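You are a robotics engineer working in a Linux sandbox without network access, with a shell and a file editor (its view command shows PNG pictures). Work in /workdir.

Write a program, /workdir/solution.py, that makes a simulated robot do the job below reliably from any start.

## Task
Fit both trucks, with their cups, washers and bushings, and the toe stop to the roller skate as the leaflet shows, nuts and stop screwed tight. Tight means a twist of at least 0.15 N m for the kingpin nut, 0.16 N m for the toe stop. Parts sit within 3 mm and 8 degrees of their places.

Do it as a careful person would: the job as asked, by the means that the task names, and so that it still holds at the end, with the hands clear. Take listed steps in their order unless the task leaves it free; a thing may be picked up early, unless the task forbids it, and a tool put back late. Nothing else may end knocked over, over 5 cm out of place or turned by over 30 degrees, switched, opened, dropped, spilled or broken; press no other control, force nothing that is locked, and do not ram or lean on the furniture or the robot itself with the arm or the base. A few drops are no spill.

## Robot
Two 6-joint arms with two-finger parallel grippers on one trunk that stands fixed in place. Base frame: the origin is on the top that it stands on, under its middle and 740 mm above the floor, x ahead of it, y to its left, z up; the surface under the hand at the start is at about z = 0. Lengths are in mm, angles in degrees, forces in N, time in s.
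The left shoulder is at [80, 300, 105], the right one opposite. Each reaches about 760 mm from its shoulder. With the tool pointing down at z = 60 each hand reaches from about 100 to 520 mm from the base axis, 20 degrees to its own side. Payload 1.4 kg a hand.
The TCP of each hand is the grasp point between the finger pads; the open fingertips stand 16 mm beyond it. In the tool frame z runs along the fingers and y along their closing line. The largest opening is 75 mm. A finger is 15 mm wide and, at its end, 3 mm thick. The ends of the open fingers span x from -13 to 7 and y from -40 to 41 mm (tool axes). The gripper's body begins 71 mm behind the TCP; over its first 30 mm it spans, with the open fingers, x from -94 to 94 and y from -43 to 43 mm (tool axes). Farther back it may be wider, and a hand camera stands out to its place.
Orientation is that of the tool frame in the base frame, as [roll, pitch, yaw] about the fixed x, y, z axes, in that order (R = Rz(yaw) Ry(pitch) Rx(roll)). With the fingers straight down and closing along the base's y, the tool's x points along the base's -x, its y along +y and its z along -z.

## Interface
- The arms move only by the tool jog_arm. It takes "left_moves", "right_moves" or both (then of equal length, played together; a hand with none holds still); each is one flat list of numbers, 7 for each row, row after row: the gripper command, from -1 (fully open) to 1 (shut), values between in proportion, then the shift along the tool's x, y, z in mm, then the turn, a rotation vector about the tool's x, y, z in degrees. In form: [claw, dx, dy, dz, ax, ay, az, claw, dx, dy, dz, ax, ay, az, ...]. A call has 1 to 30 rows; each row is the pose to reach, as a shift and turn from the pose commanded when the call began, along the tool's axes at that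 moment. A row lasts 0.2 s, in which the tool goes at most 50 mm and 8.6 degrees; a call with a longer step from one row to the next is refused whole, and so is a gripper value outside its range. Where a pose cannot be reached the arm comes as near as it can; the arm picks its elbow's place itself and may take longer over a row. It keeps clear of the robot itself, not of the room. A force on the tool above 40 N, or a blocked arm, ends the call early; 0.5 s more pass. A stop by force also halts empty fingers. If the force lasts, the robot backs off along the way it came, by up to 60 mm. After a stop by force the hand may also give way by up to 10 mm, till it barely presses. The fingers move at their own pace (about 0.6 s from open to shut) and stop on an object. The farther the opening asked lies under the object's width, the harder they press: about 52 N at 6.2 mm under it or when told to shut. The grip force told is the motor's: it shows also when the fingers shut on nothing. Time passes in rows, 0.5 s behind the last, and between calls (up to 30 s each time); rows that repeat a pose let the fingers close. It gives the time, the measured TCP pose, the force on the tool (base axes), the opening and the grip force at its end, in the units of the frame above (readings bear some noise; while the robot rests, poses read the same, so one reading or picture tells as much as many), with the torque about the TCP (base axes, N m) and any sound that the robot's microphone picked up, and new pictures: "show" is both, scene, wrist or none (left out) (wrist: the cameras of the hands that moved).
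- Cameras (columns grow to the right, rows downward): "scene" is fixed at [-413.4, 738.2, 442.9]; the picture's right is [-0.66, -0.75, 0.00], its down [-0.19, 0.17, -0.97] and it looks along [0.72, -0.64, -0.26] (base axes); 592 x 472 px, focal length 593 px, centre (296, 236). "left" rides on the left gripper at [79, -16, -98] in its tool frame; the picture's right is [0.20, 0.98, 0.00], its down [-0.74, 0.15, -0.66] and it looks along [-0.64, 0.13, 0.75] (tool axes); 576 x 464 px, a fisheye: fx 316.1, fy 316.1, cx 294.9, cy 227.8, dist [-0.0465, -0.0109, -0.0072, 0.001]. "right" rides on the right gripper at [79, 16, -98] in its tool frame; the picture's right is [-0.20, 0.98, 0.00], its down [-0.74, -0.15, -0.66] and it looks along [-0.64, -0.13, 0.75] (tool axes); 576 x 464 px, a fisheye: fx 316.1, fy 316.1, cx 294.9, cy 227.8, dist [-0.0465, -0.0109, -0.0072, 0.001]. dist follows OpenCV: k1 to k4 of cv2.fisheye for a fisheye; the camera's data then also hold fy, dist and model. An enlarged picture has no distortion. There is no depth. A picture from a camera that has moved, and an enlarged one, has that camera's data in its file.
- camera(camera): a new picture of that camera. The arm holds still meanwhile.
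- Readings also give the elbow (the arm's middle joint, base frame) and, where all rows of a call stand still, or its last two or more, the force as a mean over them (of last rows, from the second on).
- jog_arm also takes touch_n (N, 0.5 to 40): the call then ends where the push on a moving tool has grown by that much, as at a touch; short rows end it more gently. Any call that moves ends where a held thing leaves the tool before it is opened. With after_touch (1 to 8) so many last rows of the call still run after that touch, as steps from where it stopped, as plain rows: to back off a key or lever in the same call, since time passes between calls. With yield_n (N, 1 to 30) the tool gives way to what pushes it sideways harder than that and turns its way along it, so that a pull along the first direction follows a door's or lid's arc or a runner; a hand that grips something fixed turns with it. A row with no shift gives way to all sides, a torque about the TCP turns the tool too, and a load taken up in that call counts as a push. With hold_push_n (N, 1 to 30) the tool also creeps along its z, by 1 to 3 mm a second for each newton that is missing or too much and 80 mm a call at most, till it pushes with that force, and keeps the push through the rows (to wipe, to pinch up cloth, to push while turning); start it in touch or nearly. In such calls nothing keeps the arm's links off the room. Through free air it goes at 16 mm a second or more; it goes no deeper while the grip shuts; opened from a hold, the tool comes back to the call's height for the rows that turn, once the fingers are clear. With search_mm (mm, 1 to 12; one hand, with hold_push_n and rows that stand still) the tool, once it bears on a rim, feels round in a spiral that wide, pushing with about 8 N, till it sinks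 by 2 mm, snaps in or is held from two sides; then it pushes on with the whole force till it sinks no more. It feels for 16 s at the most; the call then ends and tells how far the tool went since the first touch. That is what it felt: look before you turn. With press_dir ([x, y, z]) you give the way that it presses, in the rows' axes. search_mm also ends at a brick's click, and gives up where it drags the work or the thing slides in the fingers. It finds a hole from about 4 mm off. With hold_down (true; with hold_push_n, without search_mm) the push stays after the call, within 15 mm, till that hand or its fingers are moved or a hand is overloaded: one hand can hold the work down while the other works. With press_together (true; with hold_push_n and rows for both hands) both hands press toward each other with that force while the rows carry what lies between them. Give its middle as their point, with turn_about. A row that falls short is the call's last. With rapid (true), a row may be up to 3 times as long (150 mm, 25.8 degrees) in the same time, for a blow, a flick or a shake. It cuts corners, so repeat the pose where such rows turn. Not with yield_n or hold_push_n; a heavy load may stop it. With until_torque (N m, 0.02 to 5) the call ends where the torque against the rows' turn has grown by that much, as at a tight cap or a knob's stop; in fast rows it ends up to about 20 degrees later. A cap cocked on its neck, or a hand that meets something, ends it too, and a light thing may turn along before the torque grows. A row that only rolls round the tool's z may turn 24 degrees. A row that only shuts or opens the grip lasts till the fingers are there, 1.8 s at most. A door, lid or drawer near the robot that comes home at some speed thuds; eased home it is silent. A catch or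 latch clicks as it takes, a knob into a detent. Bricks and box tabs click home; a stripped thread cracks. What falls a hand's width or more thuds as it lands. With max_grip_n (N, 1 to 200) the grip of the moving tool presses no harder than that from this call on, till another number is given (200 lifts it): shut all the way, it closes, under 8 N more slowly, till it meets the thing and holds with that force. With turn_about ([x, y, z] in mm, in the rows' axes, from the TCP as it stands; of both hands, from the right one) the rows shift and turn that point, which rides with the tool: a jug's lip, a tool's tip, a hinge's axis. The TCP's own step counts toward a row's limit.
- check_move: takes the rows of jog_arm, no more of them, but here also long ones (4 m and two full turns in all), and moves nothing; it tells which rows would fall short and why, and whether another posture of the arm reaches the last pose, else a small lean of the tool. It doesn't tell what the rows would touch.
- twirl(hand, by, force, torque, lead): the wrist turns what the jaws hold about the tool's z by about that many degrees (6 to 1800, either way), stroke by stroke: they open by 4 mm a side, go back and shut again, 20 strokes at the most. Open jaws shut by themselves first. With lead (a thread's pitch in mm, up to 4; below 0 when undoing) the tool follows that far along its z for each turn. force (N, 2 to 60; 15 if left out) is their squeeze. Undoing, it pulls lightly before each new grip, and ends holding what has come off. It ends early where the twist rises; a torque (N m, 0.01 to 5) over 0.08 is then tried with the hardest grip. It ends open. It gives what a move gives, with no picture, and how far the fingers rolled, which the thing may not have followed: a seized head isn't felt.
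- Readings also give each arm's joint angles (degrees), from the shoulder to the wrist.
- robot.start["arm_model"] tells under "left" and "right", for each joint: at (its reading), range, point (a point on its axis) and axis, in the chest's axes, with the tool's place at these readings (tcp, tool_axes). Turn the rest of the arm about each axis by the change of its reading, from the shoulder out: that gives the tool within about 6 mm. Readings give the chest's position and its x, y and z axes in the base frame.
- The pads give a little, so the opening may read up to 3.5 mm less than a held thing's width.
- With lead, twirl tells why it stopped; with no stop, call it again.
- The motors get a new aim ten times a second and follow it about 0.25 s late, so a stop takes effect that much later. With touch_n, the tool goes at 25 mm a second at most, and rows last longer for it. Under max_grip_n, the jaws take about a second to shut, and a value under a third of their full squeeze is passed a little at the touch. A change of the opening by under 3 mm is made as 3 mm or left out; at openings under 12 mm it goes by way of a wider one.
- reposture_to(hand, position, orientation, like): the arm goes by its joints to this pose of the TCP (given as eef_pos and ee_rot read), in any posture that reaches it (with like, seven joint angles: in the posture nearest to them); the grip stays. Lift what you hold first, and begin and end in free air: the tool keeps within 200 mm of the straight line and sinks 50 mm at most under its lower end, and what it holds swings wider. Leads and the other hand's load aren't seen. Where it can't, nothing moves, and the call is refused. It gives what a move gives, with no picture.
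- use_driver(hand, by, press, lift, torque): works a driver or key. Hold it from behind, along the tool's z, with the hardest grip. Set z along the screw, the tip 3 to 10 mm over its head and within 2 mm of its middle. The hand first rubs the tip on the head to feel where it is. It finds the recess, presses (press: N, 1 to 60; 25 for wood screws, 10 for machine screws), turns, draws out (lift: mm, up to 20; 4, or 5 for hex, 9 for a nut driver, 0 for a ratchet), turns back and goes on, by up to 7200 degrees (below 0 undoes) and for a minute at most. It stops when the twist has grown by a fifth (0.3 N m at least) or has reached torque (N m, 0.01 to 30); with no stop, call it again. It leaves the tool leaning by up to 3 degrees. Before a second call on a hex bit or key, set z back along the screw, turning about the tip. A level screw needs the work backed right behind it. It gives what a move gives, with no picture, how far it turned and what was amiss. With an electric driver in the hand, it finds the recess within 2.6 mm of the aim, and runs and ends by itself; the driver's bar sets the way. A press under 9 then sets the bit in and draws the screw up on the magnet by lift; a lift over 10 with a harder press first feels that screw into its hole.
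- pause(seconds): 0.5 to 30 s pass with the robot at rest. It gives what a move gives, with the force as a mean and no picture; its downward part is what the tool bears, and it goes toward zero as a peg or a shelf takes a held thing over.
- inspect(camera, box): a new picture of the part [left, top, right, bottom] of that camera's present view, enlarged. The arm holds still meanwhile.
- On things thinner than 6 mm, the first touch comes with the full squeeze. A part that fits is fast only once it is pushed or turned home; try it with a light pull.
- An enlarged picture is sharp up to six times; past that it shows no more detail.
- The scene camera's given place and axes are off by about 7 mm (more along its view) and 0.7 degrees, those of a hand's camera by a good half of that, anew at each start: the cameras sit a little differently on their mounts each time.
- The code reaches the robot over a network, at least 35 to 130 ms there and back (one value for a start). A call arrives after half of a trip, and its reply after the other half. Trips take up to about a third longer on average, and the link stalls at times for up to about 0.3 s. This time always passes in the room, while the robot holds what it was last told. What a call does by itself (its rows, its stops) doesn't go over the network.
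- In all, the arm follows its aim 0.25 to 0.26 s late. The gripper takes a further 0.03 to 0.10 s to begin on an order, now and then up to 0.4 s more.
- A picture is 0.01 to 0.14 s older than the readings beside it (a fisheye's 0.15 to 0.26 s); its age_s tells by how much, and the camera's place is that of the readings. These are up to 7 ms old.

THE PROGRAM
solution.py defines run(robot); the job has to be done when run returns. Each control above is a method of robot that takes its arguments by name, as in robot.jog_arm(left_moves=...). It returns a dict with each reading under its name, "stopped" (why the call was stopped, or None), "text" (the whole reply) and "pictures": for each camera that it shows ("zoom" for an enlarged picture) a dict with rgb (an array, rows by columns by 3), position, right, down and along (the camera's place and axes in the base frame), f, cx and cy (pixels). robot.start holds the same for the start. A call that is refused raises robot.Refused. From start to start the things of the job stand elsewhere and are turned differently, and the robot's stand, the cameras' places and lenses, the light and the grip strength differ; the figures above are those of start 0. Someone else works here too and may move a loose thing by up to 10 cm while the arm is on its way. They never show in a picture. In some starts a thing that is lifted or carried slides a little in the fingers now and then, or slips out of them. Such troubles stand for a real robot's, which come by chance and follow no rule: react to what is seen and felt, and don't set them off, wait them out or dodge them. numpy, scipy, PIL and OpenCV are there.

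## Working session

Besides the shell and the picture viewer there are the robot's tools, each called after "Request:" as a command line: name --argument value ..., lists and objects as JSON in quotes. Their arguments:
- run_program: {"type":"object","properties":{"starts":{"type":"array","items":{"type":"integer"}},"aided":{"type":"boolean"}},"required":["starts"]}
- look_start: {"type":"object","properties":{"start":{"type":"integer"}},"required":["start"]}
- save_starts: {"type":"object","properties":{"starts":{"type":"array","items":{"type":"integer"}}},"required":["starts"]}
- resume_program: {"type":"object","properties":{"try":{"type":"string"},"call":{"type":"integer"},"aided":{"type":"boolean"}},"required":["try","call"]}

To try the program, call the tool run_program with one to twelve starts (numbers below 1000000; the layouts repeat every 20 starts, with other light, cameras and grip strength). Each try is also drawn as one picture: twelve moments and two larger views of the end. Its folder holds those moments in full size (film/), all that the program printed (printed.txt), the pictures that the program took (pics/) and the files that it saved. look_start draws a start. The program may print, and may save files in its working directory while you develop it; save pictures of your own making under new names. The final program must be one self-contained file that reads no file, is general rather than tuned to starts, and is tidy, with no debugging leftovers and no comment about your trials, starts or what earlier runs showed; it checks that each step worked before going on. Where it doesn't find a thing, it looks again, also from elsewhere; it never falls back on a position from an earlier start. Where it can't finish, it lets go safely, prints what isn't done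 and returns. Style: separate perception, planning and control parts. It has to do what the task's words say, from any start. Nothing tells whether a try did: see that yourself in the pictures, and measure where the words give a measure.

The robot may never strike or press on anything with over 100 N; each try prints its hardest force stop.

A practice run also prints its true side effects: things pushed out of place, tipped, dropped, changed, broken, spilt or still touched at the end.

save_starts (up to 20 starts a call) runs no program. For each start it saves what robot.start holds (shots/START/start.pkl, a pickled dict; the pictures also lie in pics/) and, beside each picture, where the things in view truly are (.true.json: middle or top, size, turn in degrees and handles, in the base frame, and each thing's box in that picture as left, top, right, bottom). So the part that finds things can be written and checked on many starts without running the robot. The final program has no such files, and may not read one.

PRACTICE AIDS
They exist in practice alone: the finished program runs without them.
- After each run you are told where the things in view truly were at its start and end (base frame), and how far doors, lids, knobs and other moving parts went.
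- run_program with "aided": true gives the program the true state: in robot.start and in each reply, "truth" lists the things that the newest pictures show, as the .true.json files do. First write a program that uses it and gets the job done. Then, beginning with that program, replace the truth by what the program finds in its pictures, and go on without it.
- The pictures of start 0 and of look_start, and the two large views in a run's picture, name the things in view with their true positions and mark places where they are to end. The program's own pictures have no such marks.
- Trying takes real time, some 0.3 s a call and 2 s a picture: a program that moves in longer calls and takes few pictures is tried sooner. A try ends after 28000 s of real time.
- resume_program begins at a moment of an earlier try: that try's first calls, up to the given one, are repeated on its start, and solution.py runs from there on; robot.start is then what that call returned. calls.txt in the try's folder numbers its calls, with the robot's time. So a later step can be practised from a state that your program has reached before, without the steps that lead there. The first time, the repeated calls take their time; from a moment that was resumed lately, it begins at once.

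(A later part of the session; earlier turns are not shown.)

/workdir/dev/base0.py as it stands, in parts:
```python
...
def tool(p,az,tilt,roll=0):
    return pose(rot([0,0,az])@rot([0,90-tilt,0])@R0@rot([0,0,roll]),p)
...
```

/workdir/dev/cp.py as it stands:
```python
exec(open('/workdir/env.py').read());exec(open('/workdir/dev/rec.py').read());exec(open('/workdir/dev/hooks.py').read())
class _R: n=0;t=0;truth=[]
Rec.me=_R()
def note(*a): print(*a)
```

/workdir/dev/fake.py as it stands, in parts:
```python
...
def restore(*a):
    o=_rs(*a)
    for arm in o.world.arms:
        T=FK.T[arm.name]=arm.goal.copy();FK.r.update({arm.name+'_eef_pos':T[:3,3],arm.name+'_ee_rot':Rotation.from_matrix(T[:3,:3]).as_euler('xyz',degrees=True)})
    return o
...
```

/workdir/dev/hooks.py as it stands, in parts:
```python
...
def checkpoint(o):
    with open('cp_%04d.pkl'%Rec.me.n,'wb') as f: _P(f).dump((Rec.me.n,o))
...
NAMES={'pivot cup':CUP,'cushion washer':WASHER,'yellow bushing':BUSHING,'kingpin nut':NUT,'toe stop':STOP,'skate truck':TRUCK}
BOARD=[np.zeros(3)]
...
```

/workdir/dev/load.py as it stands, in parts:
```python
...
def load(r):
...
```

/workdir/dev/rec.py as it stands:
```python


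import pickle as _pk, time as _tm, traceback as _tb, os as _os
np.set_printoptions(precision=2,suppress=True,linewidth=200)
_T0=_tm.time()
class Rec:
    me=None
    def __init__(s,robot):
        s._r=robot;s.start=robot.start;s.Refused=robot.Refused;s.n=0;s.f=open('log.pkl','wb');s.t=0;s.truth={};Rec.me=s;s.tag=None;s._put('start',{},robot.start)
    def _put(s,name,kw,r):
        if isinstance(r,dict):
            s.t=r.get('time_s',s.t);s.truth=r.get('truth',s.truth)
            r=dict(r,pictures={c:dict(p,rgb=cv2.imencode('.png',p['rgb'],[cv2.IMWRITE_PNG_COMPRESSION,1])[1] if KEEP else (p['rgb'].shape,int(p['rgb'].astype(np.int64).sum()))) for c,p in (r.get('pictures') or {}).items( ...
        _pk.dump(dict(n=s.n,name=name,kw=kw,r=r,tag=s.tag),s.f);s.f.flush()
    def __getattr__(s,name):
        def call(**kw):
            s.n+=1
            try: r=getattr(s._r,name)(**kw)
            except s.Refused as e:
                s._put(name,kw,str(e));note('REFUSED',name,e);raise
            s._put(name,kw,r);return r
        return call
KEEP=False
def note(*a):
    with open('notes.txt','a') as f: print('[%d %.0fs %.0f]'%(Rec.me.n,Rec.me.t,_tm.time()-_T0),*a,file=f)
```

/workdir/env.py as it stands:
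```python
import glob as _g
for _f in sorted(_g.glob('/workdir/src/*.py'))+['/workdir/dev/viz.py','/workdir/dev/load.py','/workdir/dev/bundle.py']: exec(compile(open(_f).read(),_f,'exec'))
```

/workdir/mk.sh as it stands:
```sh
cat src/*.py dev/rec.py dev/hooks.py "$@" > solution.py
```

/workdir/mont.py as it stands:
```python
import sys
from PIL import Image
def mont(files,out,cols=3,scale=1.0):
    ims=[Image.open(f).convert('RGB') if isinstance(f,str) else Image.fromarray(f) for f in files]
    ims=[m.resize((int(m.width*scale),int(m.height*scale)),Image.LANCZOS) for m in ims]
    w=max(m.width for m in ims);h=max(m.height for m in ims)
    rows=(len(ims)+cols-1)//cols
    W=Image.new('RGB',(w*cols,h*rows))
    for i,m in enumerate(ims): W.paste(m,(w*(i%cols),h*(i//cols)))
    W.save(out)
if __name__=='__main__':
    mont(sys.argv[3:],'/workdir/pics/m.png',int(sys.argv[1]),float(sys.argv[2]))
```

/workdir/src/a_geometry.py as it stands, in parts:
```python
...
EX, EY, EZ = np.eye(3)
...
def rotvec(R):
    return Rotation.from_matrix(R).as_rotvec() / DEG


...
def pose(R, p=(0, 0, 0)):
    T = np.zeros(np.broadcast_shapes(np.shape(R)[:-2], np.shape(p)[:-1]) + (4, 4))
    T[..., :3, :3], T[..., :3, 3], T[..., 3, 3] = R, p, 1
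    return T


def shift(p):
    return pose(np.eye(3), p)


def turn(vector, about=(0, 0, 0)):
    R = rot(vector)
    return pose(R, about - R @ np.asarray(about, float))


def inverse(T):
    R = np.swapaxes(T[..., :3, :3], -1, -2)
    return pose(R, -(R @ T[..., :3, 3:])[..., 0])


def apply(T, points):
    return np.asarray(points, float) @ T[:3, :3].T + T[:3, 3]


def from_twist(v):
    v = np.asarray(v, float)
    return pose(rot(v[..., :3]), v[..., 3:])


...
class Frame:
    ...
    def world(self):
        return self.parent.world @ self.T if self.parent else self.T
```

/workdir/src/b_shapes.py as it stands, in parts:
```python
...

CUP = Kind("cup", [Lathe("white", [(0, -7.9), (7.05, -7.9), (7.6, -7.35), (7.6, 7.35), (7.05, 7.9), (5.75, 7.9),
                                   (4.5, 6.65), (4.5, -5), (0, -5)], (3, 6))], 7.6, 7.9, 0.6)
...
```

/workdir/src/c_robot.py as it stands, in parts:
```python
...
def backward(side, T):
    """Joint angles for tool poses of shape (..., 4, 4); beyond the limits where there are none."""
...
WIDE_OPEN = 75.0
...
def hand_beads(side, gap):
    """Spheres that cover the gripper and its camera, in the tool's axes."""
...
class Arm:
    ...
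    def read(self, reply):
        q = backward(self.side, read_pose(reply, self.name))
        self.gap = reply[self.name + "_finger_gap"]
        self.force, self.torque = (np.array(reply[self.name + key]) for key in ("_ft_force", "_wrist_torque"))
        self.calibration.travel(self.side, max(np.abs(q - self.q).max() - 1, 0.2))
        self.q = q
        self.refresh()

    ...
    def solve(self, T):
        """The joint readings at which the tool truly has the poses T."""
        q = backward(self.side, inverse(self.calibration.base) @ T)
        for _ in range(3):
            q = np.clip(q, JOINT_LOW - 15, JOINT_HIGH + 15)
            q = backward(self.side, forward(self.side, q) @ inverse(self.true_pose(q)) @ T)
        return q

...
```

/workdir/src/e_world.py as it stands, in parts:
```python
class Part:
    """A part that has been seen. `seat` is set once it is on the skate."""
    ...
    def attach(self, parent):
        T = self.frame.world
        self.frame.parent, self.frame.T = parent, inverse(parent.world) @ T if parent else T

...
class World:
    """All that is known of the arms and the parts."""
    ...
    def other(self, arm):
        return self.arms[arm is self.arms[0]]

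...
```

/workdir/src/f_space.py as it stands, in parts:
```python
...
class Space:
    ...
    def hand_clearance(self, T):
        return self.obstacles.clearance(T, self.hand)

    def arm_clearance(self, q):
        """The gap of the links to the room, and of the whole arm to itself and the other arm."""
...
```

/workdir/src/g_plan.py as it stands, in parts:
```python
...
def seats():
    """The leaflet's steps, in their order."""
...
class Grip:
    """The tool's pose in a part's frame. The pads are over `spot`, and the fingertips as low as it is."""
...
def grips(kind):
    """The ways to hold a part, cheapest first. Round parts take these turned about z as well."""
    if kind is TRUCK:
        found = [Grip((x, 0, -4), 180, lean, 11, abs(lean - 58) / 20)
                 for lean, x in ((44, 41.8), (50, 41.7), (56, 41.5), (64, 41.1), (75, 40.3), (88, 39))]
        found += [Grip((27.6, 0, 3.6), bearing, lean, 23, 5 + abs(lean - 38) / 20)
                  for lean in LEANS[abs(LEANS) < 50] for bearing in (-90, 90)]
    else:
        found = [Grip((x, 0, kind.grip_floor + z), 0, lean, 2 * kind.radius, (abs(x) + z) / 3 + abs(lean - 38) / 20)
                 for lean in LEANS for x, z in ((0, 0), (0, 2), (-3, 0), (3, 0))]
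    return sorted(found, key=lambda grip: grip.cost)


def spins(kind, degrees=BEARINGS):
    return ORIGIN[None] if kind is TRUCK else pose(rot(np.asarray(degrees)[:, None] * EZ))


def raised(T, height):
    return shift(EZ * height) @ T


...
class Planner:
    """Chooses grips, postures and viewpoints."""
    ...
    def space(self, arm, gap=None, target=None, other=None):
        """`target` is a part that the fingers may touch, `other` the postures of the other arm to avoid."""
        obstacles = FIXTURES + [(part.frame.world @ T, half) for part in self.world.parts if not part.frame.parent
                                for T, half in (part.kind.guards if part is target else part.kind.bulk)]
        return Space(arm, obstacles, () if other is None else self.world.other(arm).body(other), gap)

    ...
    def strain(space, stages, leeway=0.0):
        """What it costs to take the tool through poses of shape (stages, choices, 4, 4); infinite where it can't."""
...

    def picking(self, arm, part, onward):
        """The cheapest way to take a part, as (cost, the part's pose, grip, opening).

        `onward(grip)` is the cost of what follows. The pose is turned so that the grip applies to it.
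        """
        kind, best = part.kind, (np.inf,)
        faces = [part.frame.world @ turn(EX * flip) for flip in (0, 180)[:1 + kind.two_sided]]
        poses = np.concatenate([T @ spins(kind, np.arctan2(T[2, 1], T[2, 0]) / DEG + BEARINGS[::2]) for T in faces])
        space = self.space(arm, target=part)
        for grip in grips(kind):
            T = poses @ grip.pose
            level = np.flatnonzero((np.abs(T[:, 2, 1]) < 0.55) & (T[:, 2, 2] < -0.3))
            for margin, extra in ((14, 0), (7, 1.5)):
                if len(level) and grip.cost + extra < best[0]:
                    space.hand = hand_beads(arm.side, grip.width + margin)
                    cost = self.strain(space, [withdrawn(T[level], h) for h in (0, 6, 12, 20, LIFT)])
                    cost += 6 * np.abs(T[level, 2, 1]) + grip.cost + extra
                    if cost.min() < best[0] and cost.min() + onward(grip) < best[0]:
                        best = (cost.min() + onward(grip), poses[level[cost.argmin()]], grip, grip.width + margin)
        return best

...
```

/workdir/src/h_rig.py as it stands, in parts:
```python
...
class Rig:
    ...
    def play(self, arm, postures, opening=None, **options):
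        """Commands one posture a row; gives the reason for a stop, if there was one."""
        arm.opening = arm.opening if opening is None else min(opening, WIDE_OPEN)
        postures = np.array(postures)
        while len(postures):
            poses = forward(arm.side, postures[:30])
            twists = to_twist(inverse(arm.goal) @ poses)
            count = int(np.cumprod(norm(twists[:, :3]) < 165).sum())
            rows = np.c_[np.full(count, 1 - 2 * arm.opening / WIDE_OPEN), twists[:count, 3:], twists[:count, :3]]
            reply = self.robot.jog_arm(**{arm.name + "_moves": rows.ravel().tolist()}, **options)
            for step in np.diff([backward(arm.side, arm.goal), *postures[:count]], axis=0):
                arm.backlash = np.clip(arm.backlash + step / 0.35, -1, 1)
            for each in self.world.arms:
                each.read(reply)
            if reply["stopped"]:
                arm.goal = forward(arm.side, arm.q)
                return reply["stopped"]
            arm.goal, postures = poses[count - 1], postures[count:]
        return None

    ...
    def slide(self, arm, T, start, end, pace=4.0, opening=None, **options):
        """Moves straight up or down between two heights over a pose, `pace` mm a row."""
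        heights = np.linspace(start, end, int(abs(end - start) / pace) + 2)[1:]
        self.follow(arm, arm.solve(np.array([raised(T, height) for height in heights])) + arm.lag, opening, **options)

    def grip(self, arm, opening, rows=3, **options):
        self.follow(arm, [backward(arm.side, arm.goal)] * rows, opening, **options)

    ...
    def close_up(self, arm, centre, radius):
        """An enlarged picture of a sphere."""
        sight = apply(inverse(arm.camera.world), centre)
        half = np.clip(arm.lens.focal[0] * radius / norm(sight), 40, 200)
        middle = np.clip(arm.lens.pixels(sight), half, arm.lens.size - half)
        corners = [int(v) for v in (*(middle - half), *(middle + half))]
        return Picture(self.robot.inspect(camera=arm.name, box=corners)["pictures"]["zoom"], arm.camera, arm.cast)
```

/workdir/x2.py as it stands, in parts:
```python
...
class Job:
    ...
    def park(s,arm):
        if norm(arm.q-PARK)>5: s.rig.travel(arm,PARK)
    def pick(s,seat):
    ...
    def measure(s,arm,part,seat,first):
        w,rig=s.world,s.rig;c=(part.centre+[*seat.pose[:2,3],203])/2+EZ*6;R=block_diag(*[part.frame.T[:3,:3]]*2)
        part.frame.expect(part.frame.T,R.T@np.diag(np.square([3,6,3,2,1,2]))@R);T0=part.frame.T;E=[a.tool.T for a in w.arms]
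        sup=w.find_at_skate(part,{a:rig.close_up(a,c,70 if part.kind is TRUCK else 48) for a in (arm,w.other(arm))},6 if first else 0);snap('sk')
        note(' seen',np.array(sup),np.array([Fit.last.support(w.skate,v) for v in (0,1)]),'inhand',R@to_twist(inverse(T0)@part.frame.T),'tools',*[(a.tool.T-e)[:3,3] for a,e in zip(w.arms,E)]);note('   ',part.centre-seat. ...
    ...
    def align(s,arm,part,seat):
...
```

View /workdir/pics/m.png

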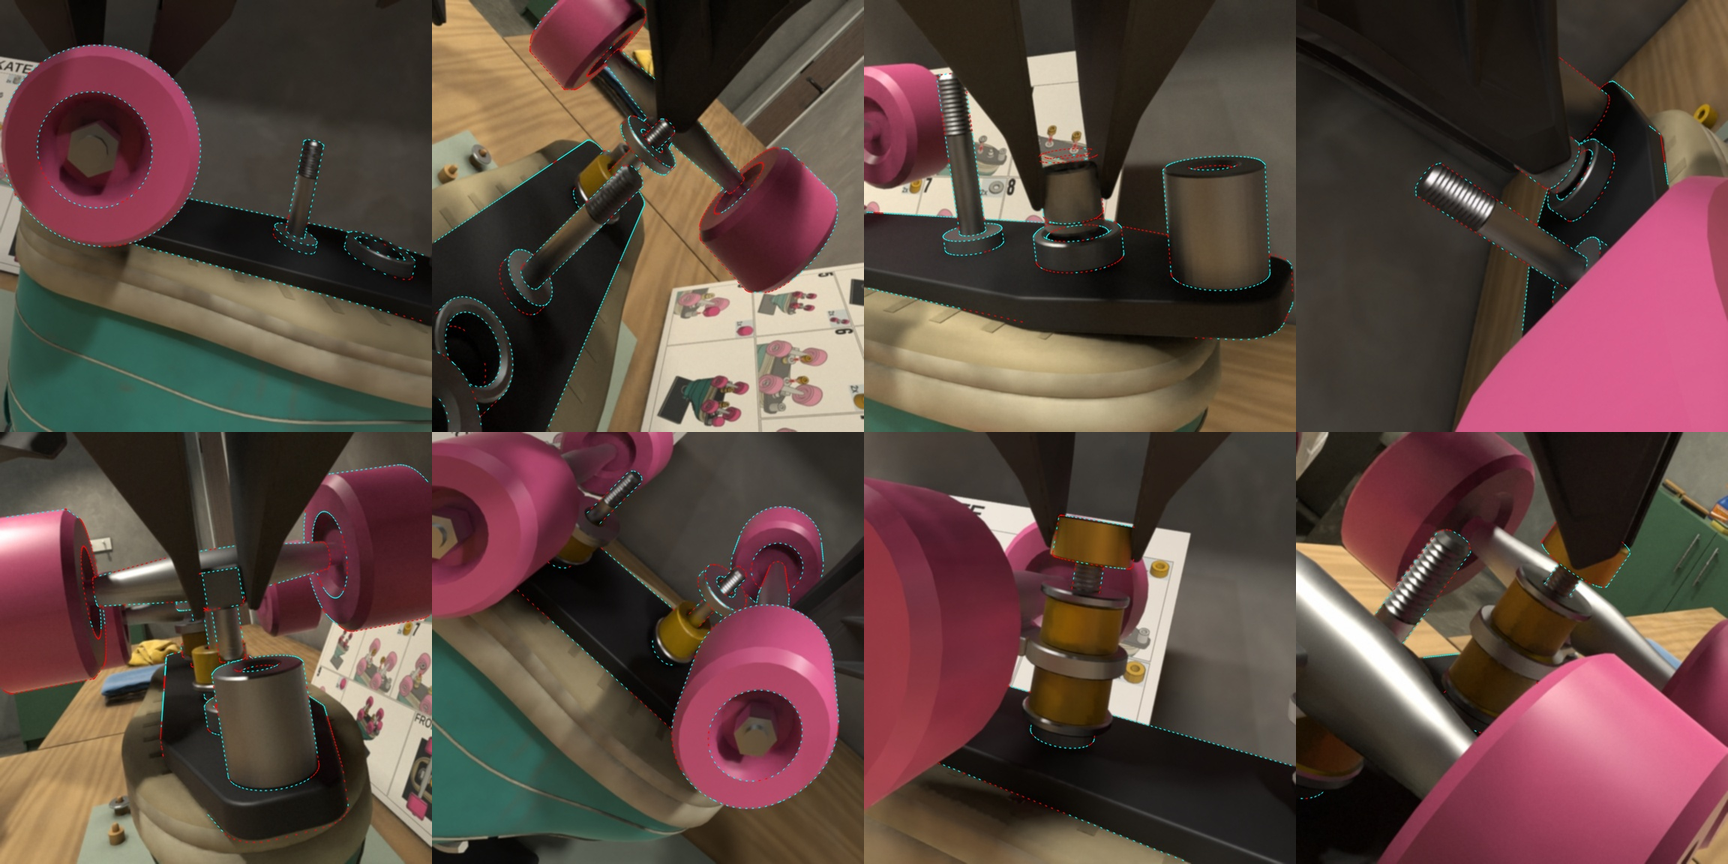

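```bash
cd /workdir && sed -i 's/180, lean, 11, abs/180, lean, 15, abs/; s/23, 5 + abs(lean - 38)/23, 1 + abs(lean - 38)/' src/g_plan.py && sed -i 's/CUP = Kind("cup", \[Lathe("white"/CUP = Kind("cup", [Lathe("steel"/' src/b_shapes.py && cat > x3.py <<'E'
def tr(part,seat):
    C=[t for t in Rec.me.truth if NAMES.get(t['name']) is part.kind and t['centre'][2]>200]
    return (C[0]['centre'],C[0]['yaw'],C[0]['tilt']) if C else None
def ring_q(arm,P,seat,h,A): return arm.solve(np.array([turn(-EZ*a,seat.pose[:3,3])@raised(P,h-1.25*a/360) for a in A]))
def rep(arm,part,seat,P,tag,st):
    c=seat.pose[:3,3];note(tag,st or '','F',arm.force.round(1),'M',arm.torque,'g',arm.gap,'p',(apply(arm.tool.T@inverse(P),c)-c).round(1),tr(part,seat))
def screw(s,arm,part,seat,P,S,h):
    rig=s.rig;G=15;hit=0
    for k in range(45):
        A=np.linspace(0,S,int(S/8.2)+2);q=ring_q(arm,P,seat,h,A)
        st=rig.play(arm,[backward(arm.side,arm.goal),*q[1:]],0,max_grip_n=G);rep(arm,part,seat,P,'fwd %d G%d h%.1f'%(k,G,h),st);tight=abs(arm.torque[2])>0.13
        if k==0: h=(apply(arm.tool.T@inverse(P),seat.pose[:3,3])-seat.pose[:3,3])[2]
        elif not tight: h-=1.25*S/360
        q=ring_q(arm,P,seat,h,S*(.5+.5*np.cos(np.linspace(.6,np.pi-.3,8)[1:])/np.cos(.3)))
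        st=rig.play(arm,[backward(arm.side,arm.goal),*q],s.width+10,rapid=True)
        if k<2 or tight or st: rep(arm,part,seat,P,'  back',st)
        if k==1: rig.close_up(s.world.other(arm),seat.pose[:3,3],50)
        if tight:
            hit+=1
            if hit==1: checkpoint(s)
            if hit==5: break
            G=[15,15,22,30,200][hit]
    part.attach(None);arm.held=None;part.seat=seat;part.frame.T=seat.pose.copy();rig.slide(arm,P,h,35,8);s.measure(arm,part,seat,True)
def run(robot):
    robot=Rec(robot)
    try:
        B=BOARD[0]=np.array([368,18,0.]);s=restore(9,360);w=s.world;arm,part,seat,P=s.keep
        for rnd in (0,1):
            if rnd:
                seat=seats()[14];arm,part=s.pick(seat);P=s.align(arm,part,seat);s.keep=(arm,part,seat,P);checkpoint(s);note('stroke',s.planner.stroke,arm.q)
            h=seat.entry+3
            for k in range(6):
                s.rig.slide(arm,P,h,h-2,2);h-=2;rep(arm,part,seat,P,'push %.1f'%h,None)
            screw(s,arm,part,seat,P,min(s.planner.stroke,130),h+1)
    except Exception: note(_tb.format_exc())
E
sh mk.sh x2.py x3.py; python3 dev/fake.py 2; grep -A12 -E "Trace" /tmp/fake/notes.txt; grep -E "PICK|PLACE|stroke" /tmp/fake/notes.txt
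```

```text
[460 259s 12] PICK toe stop right cost 4.5 [-107.  -52.   31.] lean 53 52 [ 73.21  15.13 111.94  54.25 143.62  86.55]
[470 276s 14] PLACE 3.7181016362131234
[478 290s 19] stroke 102.0 [ 20.01   6.39  74.65  69.6   44.73 -55.5 ]
```

Request:
resume_program --try "009_start2" --call 360 --aided true

```text
start 2: the program ran to its end; ended at 975 s after 119 calls; force stops 0; side effects: none; picture: runs/010_start2/film.png
truly, at the start (base frame, mm): pivot cup middle [273.0, 96.0, 20.0], turned 69.0 degrees; cushion washer middle [273.0, 263.0, 23.0], turned -90.0 degrees; yellow bushing middle [275.0, 218.0, 18.0], turned 66.0 degrees; skate truck middle [413.0, 253.0, 32.0], turned 90.0 degrees; yellow bushing middle [328.0, 339.0, 18.0], turned 39.0 degrees; cushion washer middle [273.0, 318.0, 23.0], turned -90.0 degrees; pivot cup middle [285.0, -95.0, 20.0], turned -113.0 degrees; cushion washer middle [273.0, -227.0, 23.0], turned -90.0 degrees; yellow bushing middle [426.0, -349.0, 6.0], turned 151.0 degrees; skate truck middle [413.0, -227.0, 32.0], turned -90.0 degrees; yellow bushing middle [219.0, -263.0, 10.0], turned 102.0 degrees; cushion washer middle [273.0, -282.0, 23.0], turned -90.0 degrees; kingpin nut middle [240.0, 44.0, 18.0], turned -85.0 degrees; kingpin nut middle [258.0, 158.0, 18.0], turned -23.0 degrees; toe stop middle [261.0, -34.0, 31.0], turned 54.0 degrees; right wheel of the rear truck middle [358.0, 264.0, 42.0], turned to -0.0 degrees (shut 0.0, open 360.0)
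truly, at the end (base frame, mm): pivot cup middle [368.0, 93.0, 211.0], turned 48.0 degrees; cushion washer middle [368.0, 57.0, 208.0], turned -51.0 degrees; yellow bushing middle [368.0, 56.0, 215.0], turned 121.0 degrees; skate truck middle [368.0, 70.0, 223.0], turned 88.0 degrees; pivot cup middle [368.0, -47.0, 211.0], turned -88.0 degrees; cushion washer middle [368.0, -11.0, 208.0], turned -138.0 degrees; yellow bushing middle [368.0, -11.0, 215.0], turned -162.0 degrees; skate truck middle [369.0, -24.0, 223.0], turned -90.0 degrees; yellow bushing middle [219.0, -263.0, 10.0], turned 102.0 degrees; cushion washer middle [273.0, -282.0, 23.0], turned -90.0 degrees; kingpin nut middle [368.0, 57.0, 246.0], turned -71.0 degrees; kingpin nut middle [258.0, 158.0, 18.0], turned -23.0 degrees; toe stop middle [368.0, -83.0, 236.0], turned 98.0 degrees; left wheel of the front truck middle [314.0, -35.0, 233.0], turned to -0.6 degrees (shut 0.0, open 360.0); right wheel of the front truck middle [424.0, -35.0, 233.0], turned to -0.6 degrees (shut 0.0, open 360.0); right wheel of the rear truck middle [313.0, 82.0, 233.0], turned to 1.0 degrees (shut 0.0, open 360.0)
truly, parts that move: right wheel of the rear truck turns from 0 (shut) to 360 (open) degrees: -0 at the start, -0 to 1 on the way, 1 at the end; left wheel of the front truck turns from 0 (shut) to 360 (open) degrees: -0 at the start, -0.6 to -0 on the way, -0.6 at the end; right wheel of the front truck turns from 0 (shut) to 360 (open) degrees: -0 at the start, -0.6 to -0 on the way, -0.6 at the end; left wheel of the rear truck turns from 0 (shut) to 360 (open) degrees: 0.3 at the start, 0.3 to 0.9 on the way, 0.9 at the end
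```

```bash
cd /workdir; cat > nn.sh <<'E'
sed -E 's/ +/ /g; s/\[ /[/g; s/ \]/]/g; s/\.0([],)])/\1/g; s/est \[[^]]*\] //; s/^\[([0-9]+) ([0-9]+)s [0-9]+\]/\1 \2s/' runs/$1*/notes.txt
E
sh nn.sh 010 | grep -vE "settle| hand |  part |seen" | cut -c1-150; tail -1 runs/010_start2/notes.txt | cut -c1-20; python3 - <<'E'
exec(open('/workdir/dev/cp.py').read())
for e in load(10)[1:]:
    x=[l for l in e['r']['text'].split('\n') if not l.startswith(('left','right','chest','time_s'))]
    if e['name']=='jog_arm' and x:print(e['n'],x)
E
```

```text
361 648s push 12.7 F [0. -1. 0.4] M [0. 0.01 -0.03] g 20.5 p [0.1 0. 13.3] ([368, 58, 260], 0, 0)
362 649s push 10.7 F [0.3 -0.1 -0.6] M [0. 0.01 -0.02] g 20.5 p [-0.1 -0.2 11.3] ([368, 58, 258], 0, 0)
363 650s push 8.7 F [0.1 -0.8 -0.2] M [0.01 0.06 0.02] g 20.5 p [-0.3 -0.2 9.8] ([368, 58, 256], 0, 0)
364 651s push 6.7 F [-0.2 -2. 0.9] M [0.12 0. -0.01] g 20.5 p [-0.1 -0.6 7.7] ([368, 57, 254], -1, 0)
365 652s push 4.7 F [-0.3 -0.4 1.9] M [0.06 0.01 0.01] g 20.5 p [0.1 -0.5 7.6] ([368, 57, 254], -1, 0)
366 653s push 2.7 F [0.4 -0.7 0.7] M [0.11 0.07 0.04] g 20.5 p [0.7 0.3 7.2] ([368, 57, 254], -2, 0)
367 657s fwd 0 G15 h3.7 F [-1.7 0.7 -1.3] M [0.02 0.01 0.04] g 20.5 p [-0.9 -0.7 6.5] ([368, 57, 253], -111, 0)
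368 659s back F [-0.7 1.8 -1.8] M [-0.01 0.02 -0.06] g 32.4 p [0.3 2.5 6.2] ([368, 57, 253], -111, 0)
369 664s fwd 1 G15 h6.5 F [0.3 -0.1 -1.2] M [-0.02 0. -0.03] g 19.8 p [-0.9 -2.7 7.4] ([368, 57, 253], 151, 0)
370 667s back F [-0.6 0.9 -1.8] M [0. 0.03 0.] g 31.7 p [0.8 2.6 6.1] ([368, 57, 253], 151, 0)
372 672s fwd 2 G15 h6.1 F [-1.9 -0.1 0.3] M [0.05 -0.06 0.02] g 21.2 p [-0.6 -1.3 5.9] ([368, 57, 253], 44, 0)
374 679s fwd 3 G15 h5.8 F [-3.3 -0.4 0.2] M [0.04 -0.1 0.06] g 20.5 p [-0.6 -1.4 4.8] ([368, 57, 252], -67, 0)
376 686s fwd 4 G15 h5.4 F [-2.1 -1.4 -0.3] M [0.05 0.07 0.04] g 19.8 p [-0.9 -2.5 4.5] ([368, 57, 252], -164, 0)
378 692s fwd 5 G15 h5.0 F [-2.7 -0.9 -0.1] M [0. -0.06 0.07] g 21.2 p [-1.6 -1.6 5.] ([368, 57, 252], 90, 0)
380 700s fwd 6 G15 h4.6 F [-3.8 1.1 0.7] M [0.04 -0.07 0.03] g 20.5 p [-0.4 -0.6 4.6] ([368, 57, 251], -20, 0)
382 706s fwd 7 G15 h4.3 F [-2.2 0. 0.3] M [0.09 0.03 0.08] g 20.2 p [-0.8 -2.2 4.2] ([368, 57, 251], -119, 0)
384 713s fwd 8 G15 h3.9 F [-0.8 1.1 0.2] M [-0.02 0. 0.05] g 21.2 p [-0.8 -1.2 3.6] ([368, 57, 251], 134, 0)
386 720s fwd 9 G15 h3.5 F [-2.1 0.8 0.2] M [-0.02 -0.05 0.06] g 20.5 p [-1.5 -1.8 3.2] ([368, 57, 250], 24, 0)
388 727s fwd 10 G15 h3.1 F [-1.5 -0.9 -0.8] M [-0.02 0.02 0.06] g 20.2 p [-1. -2.3 2.7] ([368, 57, 250], -73, 0)
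390 734s fwd 11 G15 h2.8 F [-1.3 0. -0.1] M [-0.01 0.01 0.] g 21.2 p [-1.5 -1.4 2.4] ([368, 57, 249], -180, 0)
392 740s fwd 12 G15 h2.4 F [-1.3 0.8 0.4] M [0.02 -0.01 0.02] g 20.5 p [-1.1 -1.3 2.6] ([368, 57, 249], 70, 0)
394 747s fwd 13 G15 h2.0 F [-1.9 0.9 0.5] M [-0.02 0.03 0.07] g 20.2 p [-1.2 -2.2 1.6] ([368, 57, 249], -29, 0)
396 754s fwd 14 G15 h1.6 F [-1.8 1.2 -0.9] M [0.03 0.09 0.03] g 21.2 p [-1.2 -1.1 1.9] ([368, 57, 248], -135, 0)
398 761s fwd 15 G15 h1.3 F [-0.8 2. 0.2] M [0.05 0. 0.05] g 20.5 p [-0.9 -0.6 0.5] ([368, 57, 248], 115, 0)
400 768s fwd 16 G15 h0.9 F [-0.8 1. 0.5] M [0.04 0.05 0.03] g 20.2 p [-1.1 -2.3 0.8] ([368, 57, 248], 16, 0)
402 775s fwd 17 G15 h0.5 F [-1.9 0.5 -0.1] M [-0.01 -0.02 0.06] g 21.2 p [-0.9 -0.8 -0.1] ([368, 57, 247], -89, 0)
404 782s fwd 18 G15 h0.1 F [-2.7 -0.3 0.] M [-0.04 -0.09 0.03] g 20.5 p [-1.6 -1.6 -0.9] ([368, 57, 247], 161, 0)
406 789s fwd 19 G15 h-0.2 F [-1.7 -0.8 0.4] M [0.04 -0.09 0.1] g 20.2 p [-1.1 -1.5 -0.2] ([368, 57, 247], 62, 0)
408 796s fwd 20 G15 h-0.6 F [-1.4 -1.2 0.8] M [-0.01 -0.05 0.] g 21.2 p [-1. -1.6 -0.3] ([368, 57, 246], 0, 0)
410 803s fwd 21 G15 h-1.0 F [0.1 2.4 3.6] M [0.01 -0.02 0.07] g 21.2 p [-1.9 -1.9 -0.3] ([368, 57, 246], -1, 0)
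412 810s fwd 22 G15 h-1.4 F [-2.4 -0.8 -0.1] M [0.03 -0.04 0.12] g 21.2 p [-0.9 -0. -0.7] ([368, 57, 246], -3, 0)
414 816s fwd 23 G15 h-1.7 F [-0.5 -0.2 1.] M [0.03 0.05 0.14] g 21.2 p [-1.2 -2.1 -0.3] ([368, 57, 246], -3, 0)
415 819s back F [-0.7 1.6 -0.5] M [-0.03 -0.01 -0.04] g 32.0 p [-0.3 0.8 -1.] ([368, 57, 246], -3, 0)
416 823s fwd 24 G15 h-1.7 F [-1.3 1.2 0.1] M [0.07 0.01 0.1] g 21.2 p [-1.2 -2.5 0.1] ([368, 57, 246], -4, 0)
418 830s fwd 25 G15 h-2.1 F [-0.2 0. -0.8] M [-0.01 -0.06 0.08] g 21.2 p [-2.3 -3.2 -0.1] ([368, 57, 246], -5, 0)
420 837s fwd 26 G15 h-2.5 F [-0.9 0.6 -1.3] M [0.05 0.05 0.04] g 21.2 p [-1.4 -2.6 -0.2] ([368, 57, 246], -5, 0)
422 845s fwd 27 G15 h-2.9 F [0.7 0. -0.3] M [-0.01 0.01 0.07] g 21.2 p [-1.4 -2.6 -0.8] ([368, 57, 246], -6, 0)
424 852s fwd 28 G15 h-3.2 F [-2.7 -1. 0.7] M [-0.02 -0.01 0.12] g 21.2 p [-2. -2.5 -1.2] ([368, 57, 246], -7, 0)
426 859s fwd 29 G15 h-3.6 F [-1.7 -0.5 -0.4] M [-0.08 -0.12 0.1] g 19.8 p [-1.7 -3.6 -1.1] ([368, 57, 246], -25, 0)
428 866s fwd 30 G15 h-4.0 F [0. -2.1 0.7] M [0.02 0.03 0.14] g 19.8 p [-1.3 -4.5 -0.9] ([368, 57, 246], -26, 0)
429 869s back F [0.9 1.7 -1.8] M [-0.01 0.03 -0.03] g 32.0 p [0. 0.4 -2.1] ([368, 57, 246], -26, 0)
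430 873s fwd 31 G22 h-4.0 F [-3.1 -1.7 0.2] M [-0.06 -0.12 0.29] g 19.8 p [-1. -3.4 -1.] ([368, 57, 246], -26, 0)
431 876s back F [-0.4 1.9 -0.5] M [-0.03 0.02 -0.04] g 31.7 p [-0.5 0.6 -1.7] ([368, 57, 246], -26, 0)
432 880s fwd 32 G30 h-4.0 F [-0.7 -2.7 -0.4] M [0.03 0. 0.15] g 19.4 p [-1.4 -3.7 -1.2] ([368, 57, 246], -26, 0)
433 882s back F [-0.1 1.4 -1.3] M [-0.03 0.02 -0.04] g 31.7 p [0.3 0.8 -2.] ([368, 57, 246], -26, 0)
434 886s fwd 33 G200 h-4.0 F [-1. 0.4 -0.4] M [-0.14 0.13 0.17] g 19.4 p [-1.3 -1.5 -1.5] ([368, 57, 246], -71, 0)
435 889s back F [-0.4 2.3 -1.9] M [-0.02 -0.02 -0.01] g 32.4 p [-0. 0.6 -1.8] ([368, 57, 246], -71, 0)
438 890s [0.08 0.13 -0.14] [-0.17 0.88] tilt 0.9 truth [0. 39. 246.] 0 -71.0
438 890s PICK toe stop right cost 4.5 [-107. -52. 31.] lean 53 52 [73.21 15.12 111.94 54.3 143.59 86.39]
442 907s part 0.68 tilt 0.4 truth [-107. -52. 31.] 0 54.0
445 912s part 0.54 tilt 0.3 truth [-107. -52. 31.] 0 54.0
446 914s down [0.57 0.25 0.52] [0.1 0.9 0.5]
447 915s gap 36.7 [0.41 -0.09 -1.61]
448 917s gap 36.7
448 917s PLACE 3.674729623550891
453 930s [2.32 -1.05 20.53] [0.37 0.52] tilt 0.6 truth [2. -102. 252.] 1 162.0
456 934s [-1.17 -0.11 17.46] [-0.04 -0.04] tilt 0.1 truth [-2. -101. 249.] 0 162.0
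459 937s [0.22 0.26 17.04] [0.46 -0.43] tilt 0.6 truth [0. -101. 249.] 1 162.0
459 937s stroke 108.0 [19. 10.72 69.47 76.94 40.87 -64.1]
460 939s push 14.9 F [0.3 -0.1 0.4] M [0.03 0.01 -0.01] g 36.7 p [0.1 0.2 15.2] ([368, -83, 247], 162, 0)
461 940s push 12.9 F [0.2 0.7 0.5] M [0.01 0.02 0.04] g 36.7 p [-0.5 0.9 12.6] ([367, -83, 245], 162, 0)
462 941s push 10.9 F [0.2 0.1 0.1] M [0.01 0.03 0.01] g 36.7 p [-0.2 0.5 10.7] ([367, -83, 243], 162, 0)
463 942s push 8.9 F [0.6 0.3 0.8] M [0.03 -0.02 0.] g 36.7 p [-0.2 0.5 8.8] ([367, -83, 241], 162, 1)
464 943s push 6.9 F [2.5 0.2 1.7] M [0.04 0.01 -0.03] g 36.7 p [-0.2 0.7 6.5] ([367, -83, 238], 162, 1)
465 944s push 4.9 F [0.5 -1.5 -1.2] M [-0.1 0.18 0.] g 36.7 p [1.1 -0.8 5.] ([368, -83, 237], 162, 0)
466 947s fwd 0 G15 h5.9 F [-1. -2.7 -1.4] M [0.19 -0.05 0.27] g 36.7 p [0.2 0.2 4.8] ([368, -83, 237], 85, 0)
467 949s back F [1. 0.2 1.6] M [0.01 0.02 0.02] g 47.5 p [-1.2 1.1 2.5] ([368, -83, 237], 85, 0)
468 954s fwd 1 G15 h4.8 F [0.3 -2.9 -0.5] M [0.22 0.01 0.32] g 36.7 p [0.9 0.6 2.] ([368, -83, 237], -2, 0)
469 956s back F [0. -0.4 -1.1] M [0.01 0. 0.01] g 47.9 p [-1.3 0.5 0.1] ([368, -83, 237], -2, 0)
471 960s fwd 2 G22 h4.8 F [-0.7 -1.8 -1.3] M [0.25 -0.04 0.3] g 36.7 p [0.6 0.3 1.4] ([368, -83, 236], -88, 0)
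472 962s back F [0.2 0.1 -1.] M [-0.01 0.03 0.] g 47.5 p [-1.7 0.2 -0.1] ([368, -83, 236], -88, 0)
473 966s fwd 3 G30 h4.8 F [-0.8 -3. -2.6] M [0.25 -0.07 0.28] g 36.7 p [1.4 -1. -0.2] ([368, -83, 236], -175, 0)
474 968s back F [2.4 0.2 1.6] M [0. 0.01 0.] g 47.5 p [-1.8 1.2 0.7] ([368, -83, 236], -175, 0)
475 972s fwd 4 G200 h4.8 F [-0.8 -2.4 -2.3] M [0.29 -0.43 0.38] g 36.7 p [0.2 0.4 0.3] ([368, -83, 236], 98, 0)
476 974s back F [-0.1 0.2 0.4] M [-0.01 -0.02 0.02] g 47.9 p [-3. 1.3 -2.] ([368, -83, 236], 98, 0)
479 975s [-0.08 -0.1 3.07] [-0.06 0.23] tilt 0.2 truth [0. -101. 236.] 0 98.0
[479 975s 1807]     
```

```bash
cd /workdir && grep -E "fwd (0|20) " runs/010_start2/notes.txt | cut -c1-30; cat > t2.py <<'E'
exec(open('/workdir/dev/cp.py').read());exec(open('x2.py').read())
L=load(10);s=restore(10,459);arm,part,seat,P=s.keep;G=arm.goal;w=s.world
for e in L[1:]:
    if 459<e['n']<470:
        R=np.reshape(e['kw']['right_moves'],(-1,7));G=G@from_twist(R[-1,[4,5,6,1,2,3]]);arm.read(e['r'])
        sp=s.planner.space(arm,other=w.arms[0].q);sp.hand=hand_beads(-1,arm.gap)
        if e['n']>464:print(e['n'],arm.q.round(1),backward(-1,G)-arm.q,sp.hand_clearance(arm.tool.T[None]),sp.arm_clearance(arm.q))
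E
python3 t2.py; ls runs/010_start2/film; python3 mont.py 3 1 $(ls runs/010_start2/film/* | tail -3)
```

```text
[367 657s 581] fwd 0 G15 h3.7 
[408 796s 1167] fwd 20 G15 h-0
[466 947s 1704] fwd 0 G15 h5.9
465 [ 19.2   9.2  74.   73.4  41.9 -63.8] [ 0.25 -0.37 -0.   -0.07 -0.23 -0.36] [14.15] [18.71]
466 [ 44.7  -8.2  95.6  44.5 116.   16.6] [  7.33  16.86 -21.49  28.23  23.68  37.46] [11.72] [-25.6]
467 [ 18.4  16.8  64.1  87.1  38.7 -78.3] [  0.66  -7.43   9.85 -13.31   2.79  14.04] [16.39] [18.17]
468 [ 44.5  -7.8  95.7  44.5 116.   17.3] [  7.09  16.46 -21.26  28.08  23.55  36.6 ] [10.52] [-24.2]
469 [ 18.2  17.2  64.2  87.6  38.2 -78.9] [  0.89  -7.86   9.79 -13.82   3.21  14.64] [14.99] [19.1]
00_205s.png
01_243s.png
02_276s.png
03_331s.png
04_368s.png
05_443s.png
06_497s.png
07_588s.png
08_652s.png
09_768s.png
10_854s.png
11_975s.png
```

View /workdir/pics/m.png

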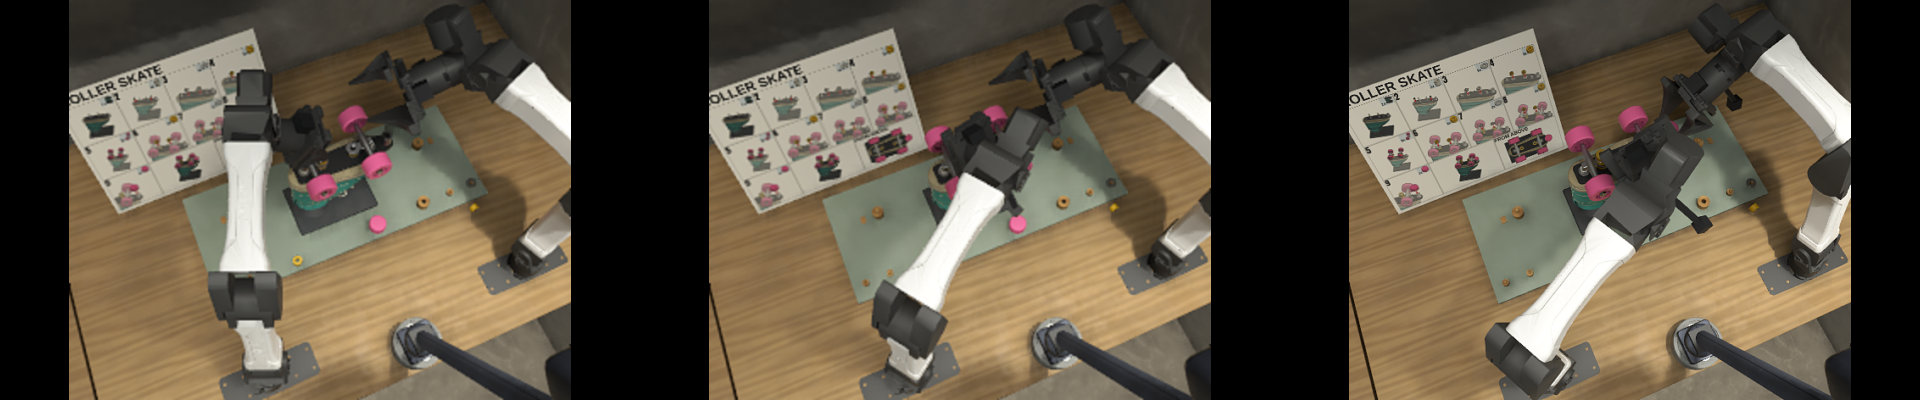

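```bash
cd /workdir && python3 - <<'E'
s=open('/workdir/src/g_plan.py').read()
s=s.replace('''    def picking(self''','''    def swinging(self, arm, seat, grip, heights, margin):
        """The widest clockwise swing about a seat in this grip: its angle, and the part's pose at its start."""
        space = self.space(arm)
        space.hand = hand_beads(arm.side, 2 * seat.kind.radius + margin)
        poses = seat.pose @ spins(seat.kind)
        free = np.isfinite(self.strain(space, [raised(poses @ grip, h) for h in heights], -2))
        sweep = np.full(len(free), -6)
        for i in np.tile(np.flatnonzero(free), 2):
            sweep[i] = sweep[i - 1] + 6
        return sweep.max(), poses[sweep.argmax()]

    def picking(self''')
open('/workdir/src/g_plan.py','w').write(s)
E
cat > t2.py <<'E'
exec(open('/workdir/dev/cp.py').read())
st=pickle.load(open('shots/2/start.pkl','rb'))
for B in ((318,18),(318,-82),(368,18),(368,68),(318,118),(368,-82),(268,-32)):
    w=World(st);w.calibration.origin=shift((-B[0],-B[1],0));pl=Planner(w);print(B);w.parts=[Part(s.kind,s.pose) for s in seats()[6:8]]
    for seat in seats()[12:]:
        print('  ',seat.name,*[[int(pl.swinging(a,seat,Grip((0,0,seat.kind.grip_floor+1),0,l,0,0).pose,(0,8),14)[0]) for l in (40,46,52,58,64,75)] for a in w.arms])
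E
python3 t2.py
```

```text
(318, 18)
   rear nut [84, 96, 108, 108, 114, 6] [72, 48, 54, 54, 60, 6]
   front nut [78, 54, 54, 60, 60, 6] [84, 96, 108, 108, 120, 6]
   toe stop [66, 48, 54, 54, 36, -6] [90, 102, 108, 90, 72, 66]
(318, -82)
   rear nut [72, 96, 108, 114, 120, 6] [90, 60, 60, 66, 66, 6]
   front nut [36, 36, 42, 48, 54, 6] [84, 96, 108, 108, 108, 6]
   toe stop [-6, -6, 24, 36, 36, -6] [84, 96, 96, 72, 54, 48]
(368, 18)
   rear nut [84, 102, 108, 114, 114, 6] [54, 48, 54, 60, 60, 6]
   front nut [72, 54, 60, 66, 66, 6] [78, 96, 108, 114, 120, 6]
   toe stop [42, 48, 54, 54, 36, -6] [90, 102, 108, 84, 72, 66]
(368, 68)
   rear nut [90, 102, 108, 114, 114, 6] [-6, 24, 42, 48, 54, 6]
   front nut [78, 60, 66, 72, 72, 6] [60, 84, 96, 108, 120, 6]
   toe stop [72, 60, 66, 54, 36, -6] [84, 102, 108, 90, 78, 72]
(318, 118)
   rear nut [84, 96, 96, 102, 108, 6] [-6, 6, 30, 36, 42, 6]
   front nut [90, 66, 66, 72, 72, 6] [54, 78, 102, 108, 114, 6]
   toe stop [90, 66, 66, 54, 36, -6] [90, 102, 114, 102, 84, 84]
(368, -82)
   rear nut [60, 84, 96, 108, 120, 6] [78, 60, 66, 72, 72, 6]
   front nut [-6, 24, 42, 48, 54, 6] [84, 96, 108, 114, 114, 6]
   toe stop [-6, -6, 12, 36, 36, -6] [90, 102, 102, 72, 54, 48]
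(268, -32)
   rear nut [84, 96, 108, 108, 114, 6] [84, 48, 54, 54, 54, 6]
   front nut [84, 42, 48, 48, 54, 6] [84, 96, 102, 108, 108, 6]
   toe stop [54, 36, 42, 48, 36, -6] [78, 90, 90, 84, 66, 60]
```

```bash
cd /workdir && cat > x3.py <<'E'
def tr(part,seat):
    C=[t for t in Rec.me.truth if NAMES.get(t['name']) is part.kind and t['centre'][2]>200]
    return (C[0]['centre'][2],C[0]['yaw']) if C else None
def ring_q(arm,P,seat,h,A): return list(arm.solve(np.array([turn(-EZ*a,seat.pose[:3,3])@raised(P,h) for a in A])))
def rep(arm,part,seat,P,tag,st):
    c=seat.pose[:3,3];T=arm.tool.T@inverse(P);note(tag,st or '','F',arm.force.round(),'M',arm.torque,'g',arm.gap,'p',(apply(T,c)-c).round(1),'a %.0f'%-rotvec(T[:3,:3])[2],tr(part,seat))
def ease(n): return (.5-.5*np.cos(np.linspace(.5,np.pi-.5,n+1))/np.cos(.5))[1:]
def screw(s,arm,part,seat,P,S,h,N,G):
    rig=s.rig;here=lambda:[backward(arm.side,arm.goal)]
    st=rig.play(arm,ring_q(arm,P,seat,h-2,np.linspace(0,S,15)[1:]),0,max_grip_n=G);rep(arm,part,seat,P,'first',st)
    for k in range(N):
        h-=1.25*S/360;b=ring_q(arm,P,seat,h,S-S*ease(7));f=ring_q(arm,P,seat,h,S*ease(7))
        st=rig.play(arm,here()+b+b[-1:]+f,[s.width+13]*8+[0]*8,rapid=True);rep(arm,part,seat,P,'fast %d h%.1f'%(k,h),st)
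    hits=0
    for k in range(10):
        h=max(h-1.25*S/360,0)
        rig.play(arm,here()+ring_q(arm,P,seat,h,-rotvec((arm.tool.T@inverse(P))[:3,:3])[2]*(1-ease(7))),s.width+13,rapid=True)
        if hits==0:
            st=rig.play(arm,here()+ring_q(arm,P,seat,h,np.linspace(0,S,15)[1:]),0,until_torque=.2);rep(arm,part,seat,P,'slow',st);hits+=bool(st) or k==7
        else:
            for a in range(12,S+1,12):
                st=rig.play(arm,here()*(a==12)+ring_q(arm,P,seat,h,[a-6,a]),0);rep(arm,part,seat,P,' step',st)
                if abs(arm.torque[2])>.7: break
            break
    rig.grip(arm,s.width+13,1);part.attach(None);arm.held=None;part.seat=seat;part.frame.T=seat.pose.copy();arm.lag=np.zeros(6);rig.slide(arm,arm.tool.T,0,35,8)
def run(robot):
    robot=Rec(robot)
    try:
        B=BOARD[0]=np.array([368,18,0.]);s=restore(9,360);w=s.world;arm,part,seat,P=s.keep
        for rnd in (0,1):
            if rnd:
                seat=seats()[14];arm,part=s.pick(seat);P=s.align(arm,part,seat)
            h=(7.6,5)[rnd];s.rig.slide(arm,P,seat.entry+3,h-3,2);rep(arm,part,seat,P,'push',None)
            if rnd: s.park(w.other(arm))
            screw(s,arm,part,seat,P,int(s.planner.stroke),h,(16,8)[rnd],(200,25)[rnd])
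    except Exception: note(_tb.format_exc())
E
python3 - <<'E'
s=open('/workdir/src/h_rig.py').read()
s=s.replace('''        arm.opening = arm.opening if opening is None else min(opening, WIDE_OPEN)
        postures = np.array(postures)
''','''        openings = np.minimum(np.broadcast_to(arm.opening if opening is None else opening, len(postures)), WIDE_OPEN)
        postures, arm.opening = np.array(postures), openings[-1]
''').replace("np.full(count, 1 - 2 * arm.opening / WIDE_OPEN)","1 - 2 * openings[:count] / WIDE_OPEN").replace("arm.goal, postures = poses[count - 1], postures[count:]","arm.goal, postures, openings = poses[count - 1], postures[count:], openings[count:]")
open('/workdir/src/h_rig.py','w').write(s)
E
sh mk.sh x2.py x3.py; python3 dev/fake.py 2; grep -A12 -E "Trace" /tmp/fake/notes.txt; tail -2 /tmp/fake/notes.txt
```

```text
[459 246s 19]  step  F [ 0. -0. -0.] M [-0.02 -0.01  0.01] g 20 p [-0. -0. -0.] a 84 None
[460 247s 19]  step  F [ 0. -0. -0.] M [-0.02 -0.01  0.01] g 20 p [-0. -0. -0.] a 96 None
```

Request:
resume_program --try "009_start2" --call 360 --aided true

```text
start 2: the program ran to its end; ended at 909 s after 92 calls; force stops 0; side effects: none; picture: runs/011_start2/film.png
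truly, at the start (base frame, mm): pivot cup middle [273.0, 96.0, 20.0], turned 69.0 degrees; cushion washer middle [273.0, 263.0, 23.0], turned -90.0 degrees; yellow bushing middle [275.0, 218.0, 18.0], turned 66.0 degrees; skate truck middle [413.0, 253.0, 32.0], turned 90.0 degrees; yellow bushing middle [328.0, 339.0, 18.0], turned 39.0 degrees; cushion washer middle [273.0, 318.0, 23.0], turned -90.0 degrees; pivot cup middle [285.0, -95.0, 20.0], turned -113.0 degrees; cushion washer middle [273.0, -227.0, 23.0], turned -90.0 degrees; yellow bushing middle [426.0, -349.0, 6.0], turned 151.0 degrees; skate truck middle [413.0, -227.0, 32.0], turned -90.0 degrees; yellow bushing middle [219.0, -263.0, 10.0], turned 102.0 degrees; cushion washer middle [273.0, -282.0, 23.0], turned -90.0 degrees; kingpin nut middle [240.0, 44.0, 18.0], turned -85.0 degrees; kingpin nut middle [258.0, 158.0, 18.0], turned -23.0 degrees; toe stop middle [261.0, -34.0, 31.0], turned 54.0 degrees; right wheel of the rear truck middle [358.0, 264.0, 42.0], turned to -0.0 degrees (shut 0.0, open 360.0)
truly, at the end (base frame, mm): pivot cup middle [368.0, 93.0, 211.0], turned 48.0 degrees; cushion washer middle [368.0, 57.0, 208.0], turned -51.0 degrees; yellow bushing middle [368.0, 56.0, 215.0], turned 121.0 degrees; skate truck middle [368.0, 70.0, 223.0], turned 88.0 degrees; yellow bushing middle [368.0, 57.0, 232.0], turned 42.0 degrees; cushion washer middle [369.0, 57.0, 240.0], turned -78.0 degrees; pivot cup middle [368.0, -47.0, 211.0], turned -88.0 degrees; cushion washer middle [368.0, -11.0, 208.0], turned -138.0 degrees; yellow bushing middle [368.0, -11.0, 215.0], turned -161.0 degrees; skate truck middle [368.0, -23.0, 223.0], turned -90.0 degrees; yellow bushing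 middle [219.0, -263.0, 10.0], turned 102.0 degrees; cushion washer middle [273.0, -282.0, 23.0], turned -90.0 degrees; kingpin nut middle [368.0, 57.0, 246.0], turned -25.0 degrees; kingpin nut middle [258.0, 158.0, 18.0], turned -23.0 degrees; toe stop middle [368.0, -83.0, 232.0], turned 162.0 degrees; left wheel of the front truck middle [313.0, -34.0, 233.0], turned to 6.9 degrees (shut 0.0, open 360.0)
truly, parts that move: right wheel of the rear truck turns from 0 (shut) to 360 (open) degrees: -0 at the start, -0 to 0.6 on the way, 0.4 at the end; left wheel of the rear truck turns from 0 (shut) to 360 (open) degrees: 0.3 at the start, 0.3 to 0.6 on the way, 0.4 at the end; right wheel of the front truck turns from 0 (shut) to 360 (open) degrees: -0.6 at the start, -0.7 to -0.6 on the way, -0.7 at the end; left wheel of the front truck turns from 0 (shut) to 360 (open) degrees: -0.6 at the start, -0.6 to 6.9 on the way, 6.9 at the end
```

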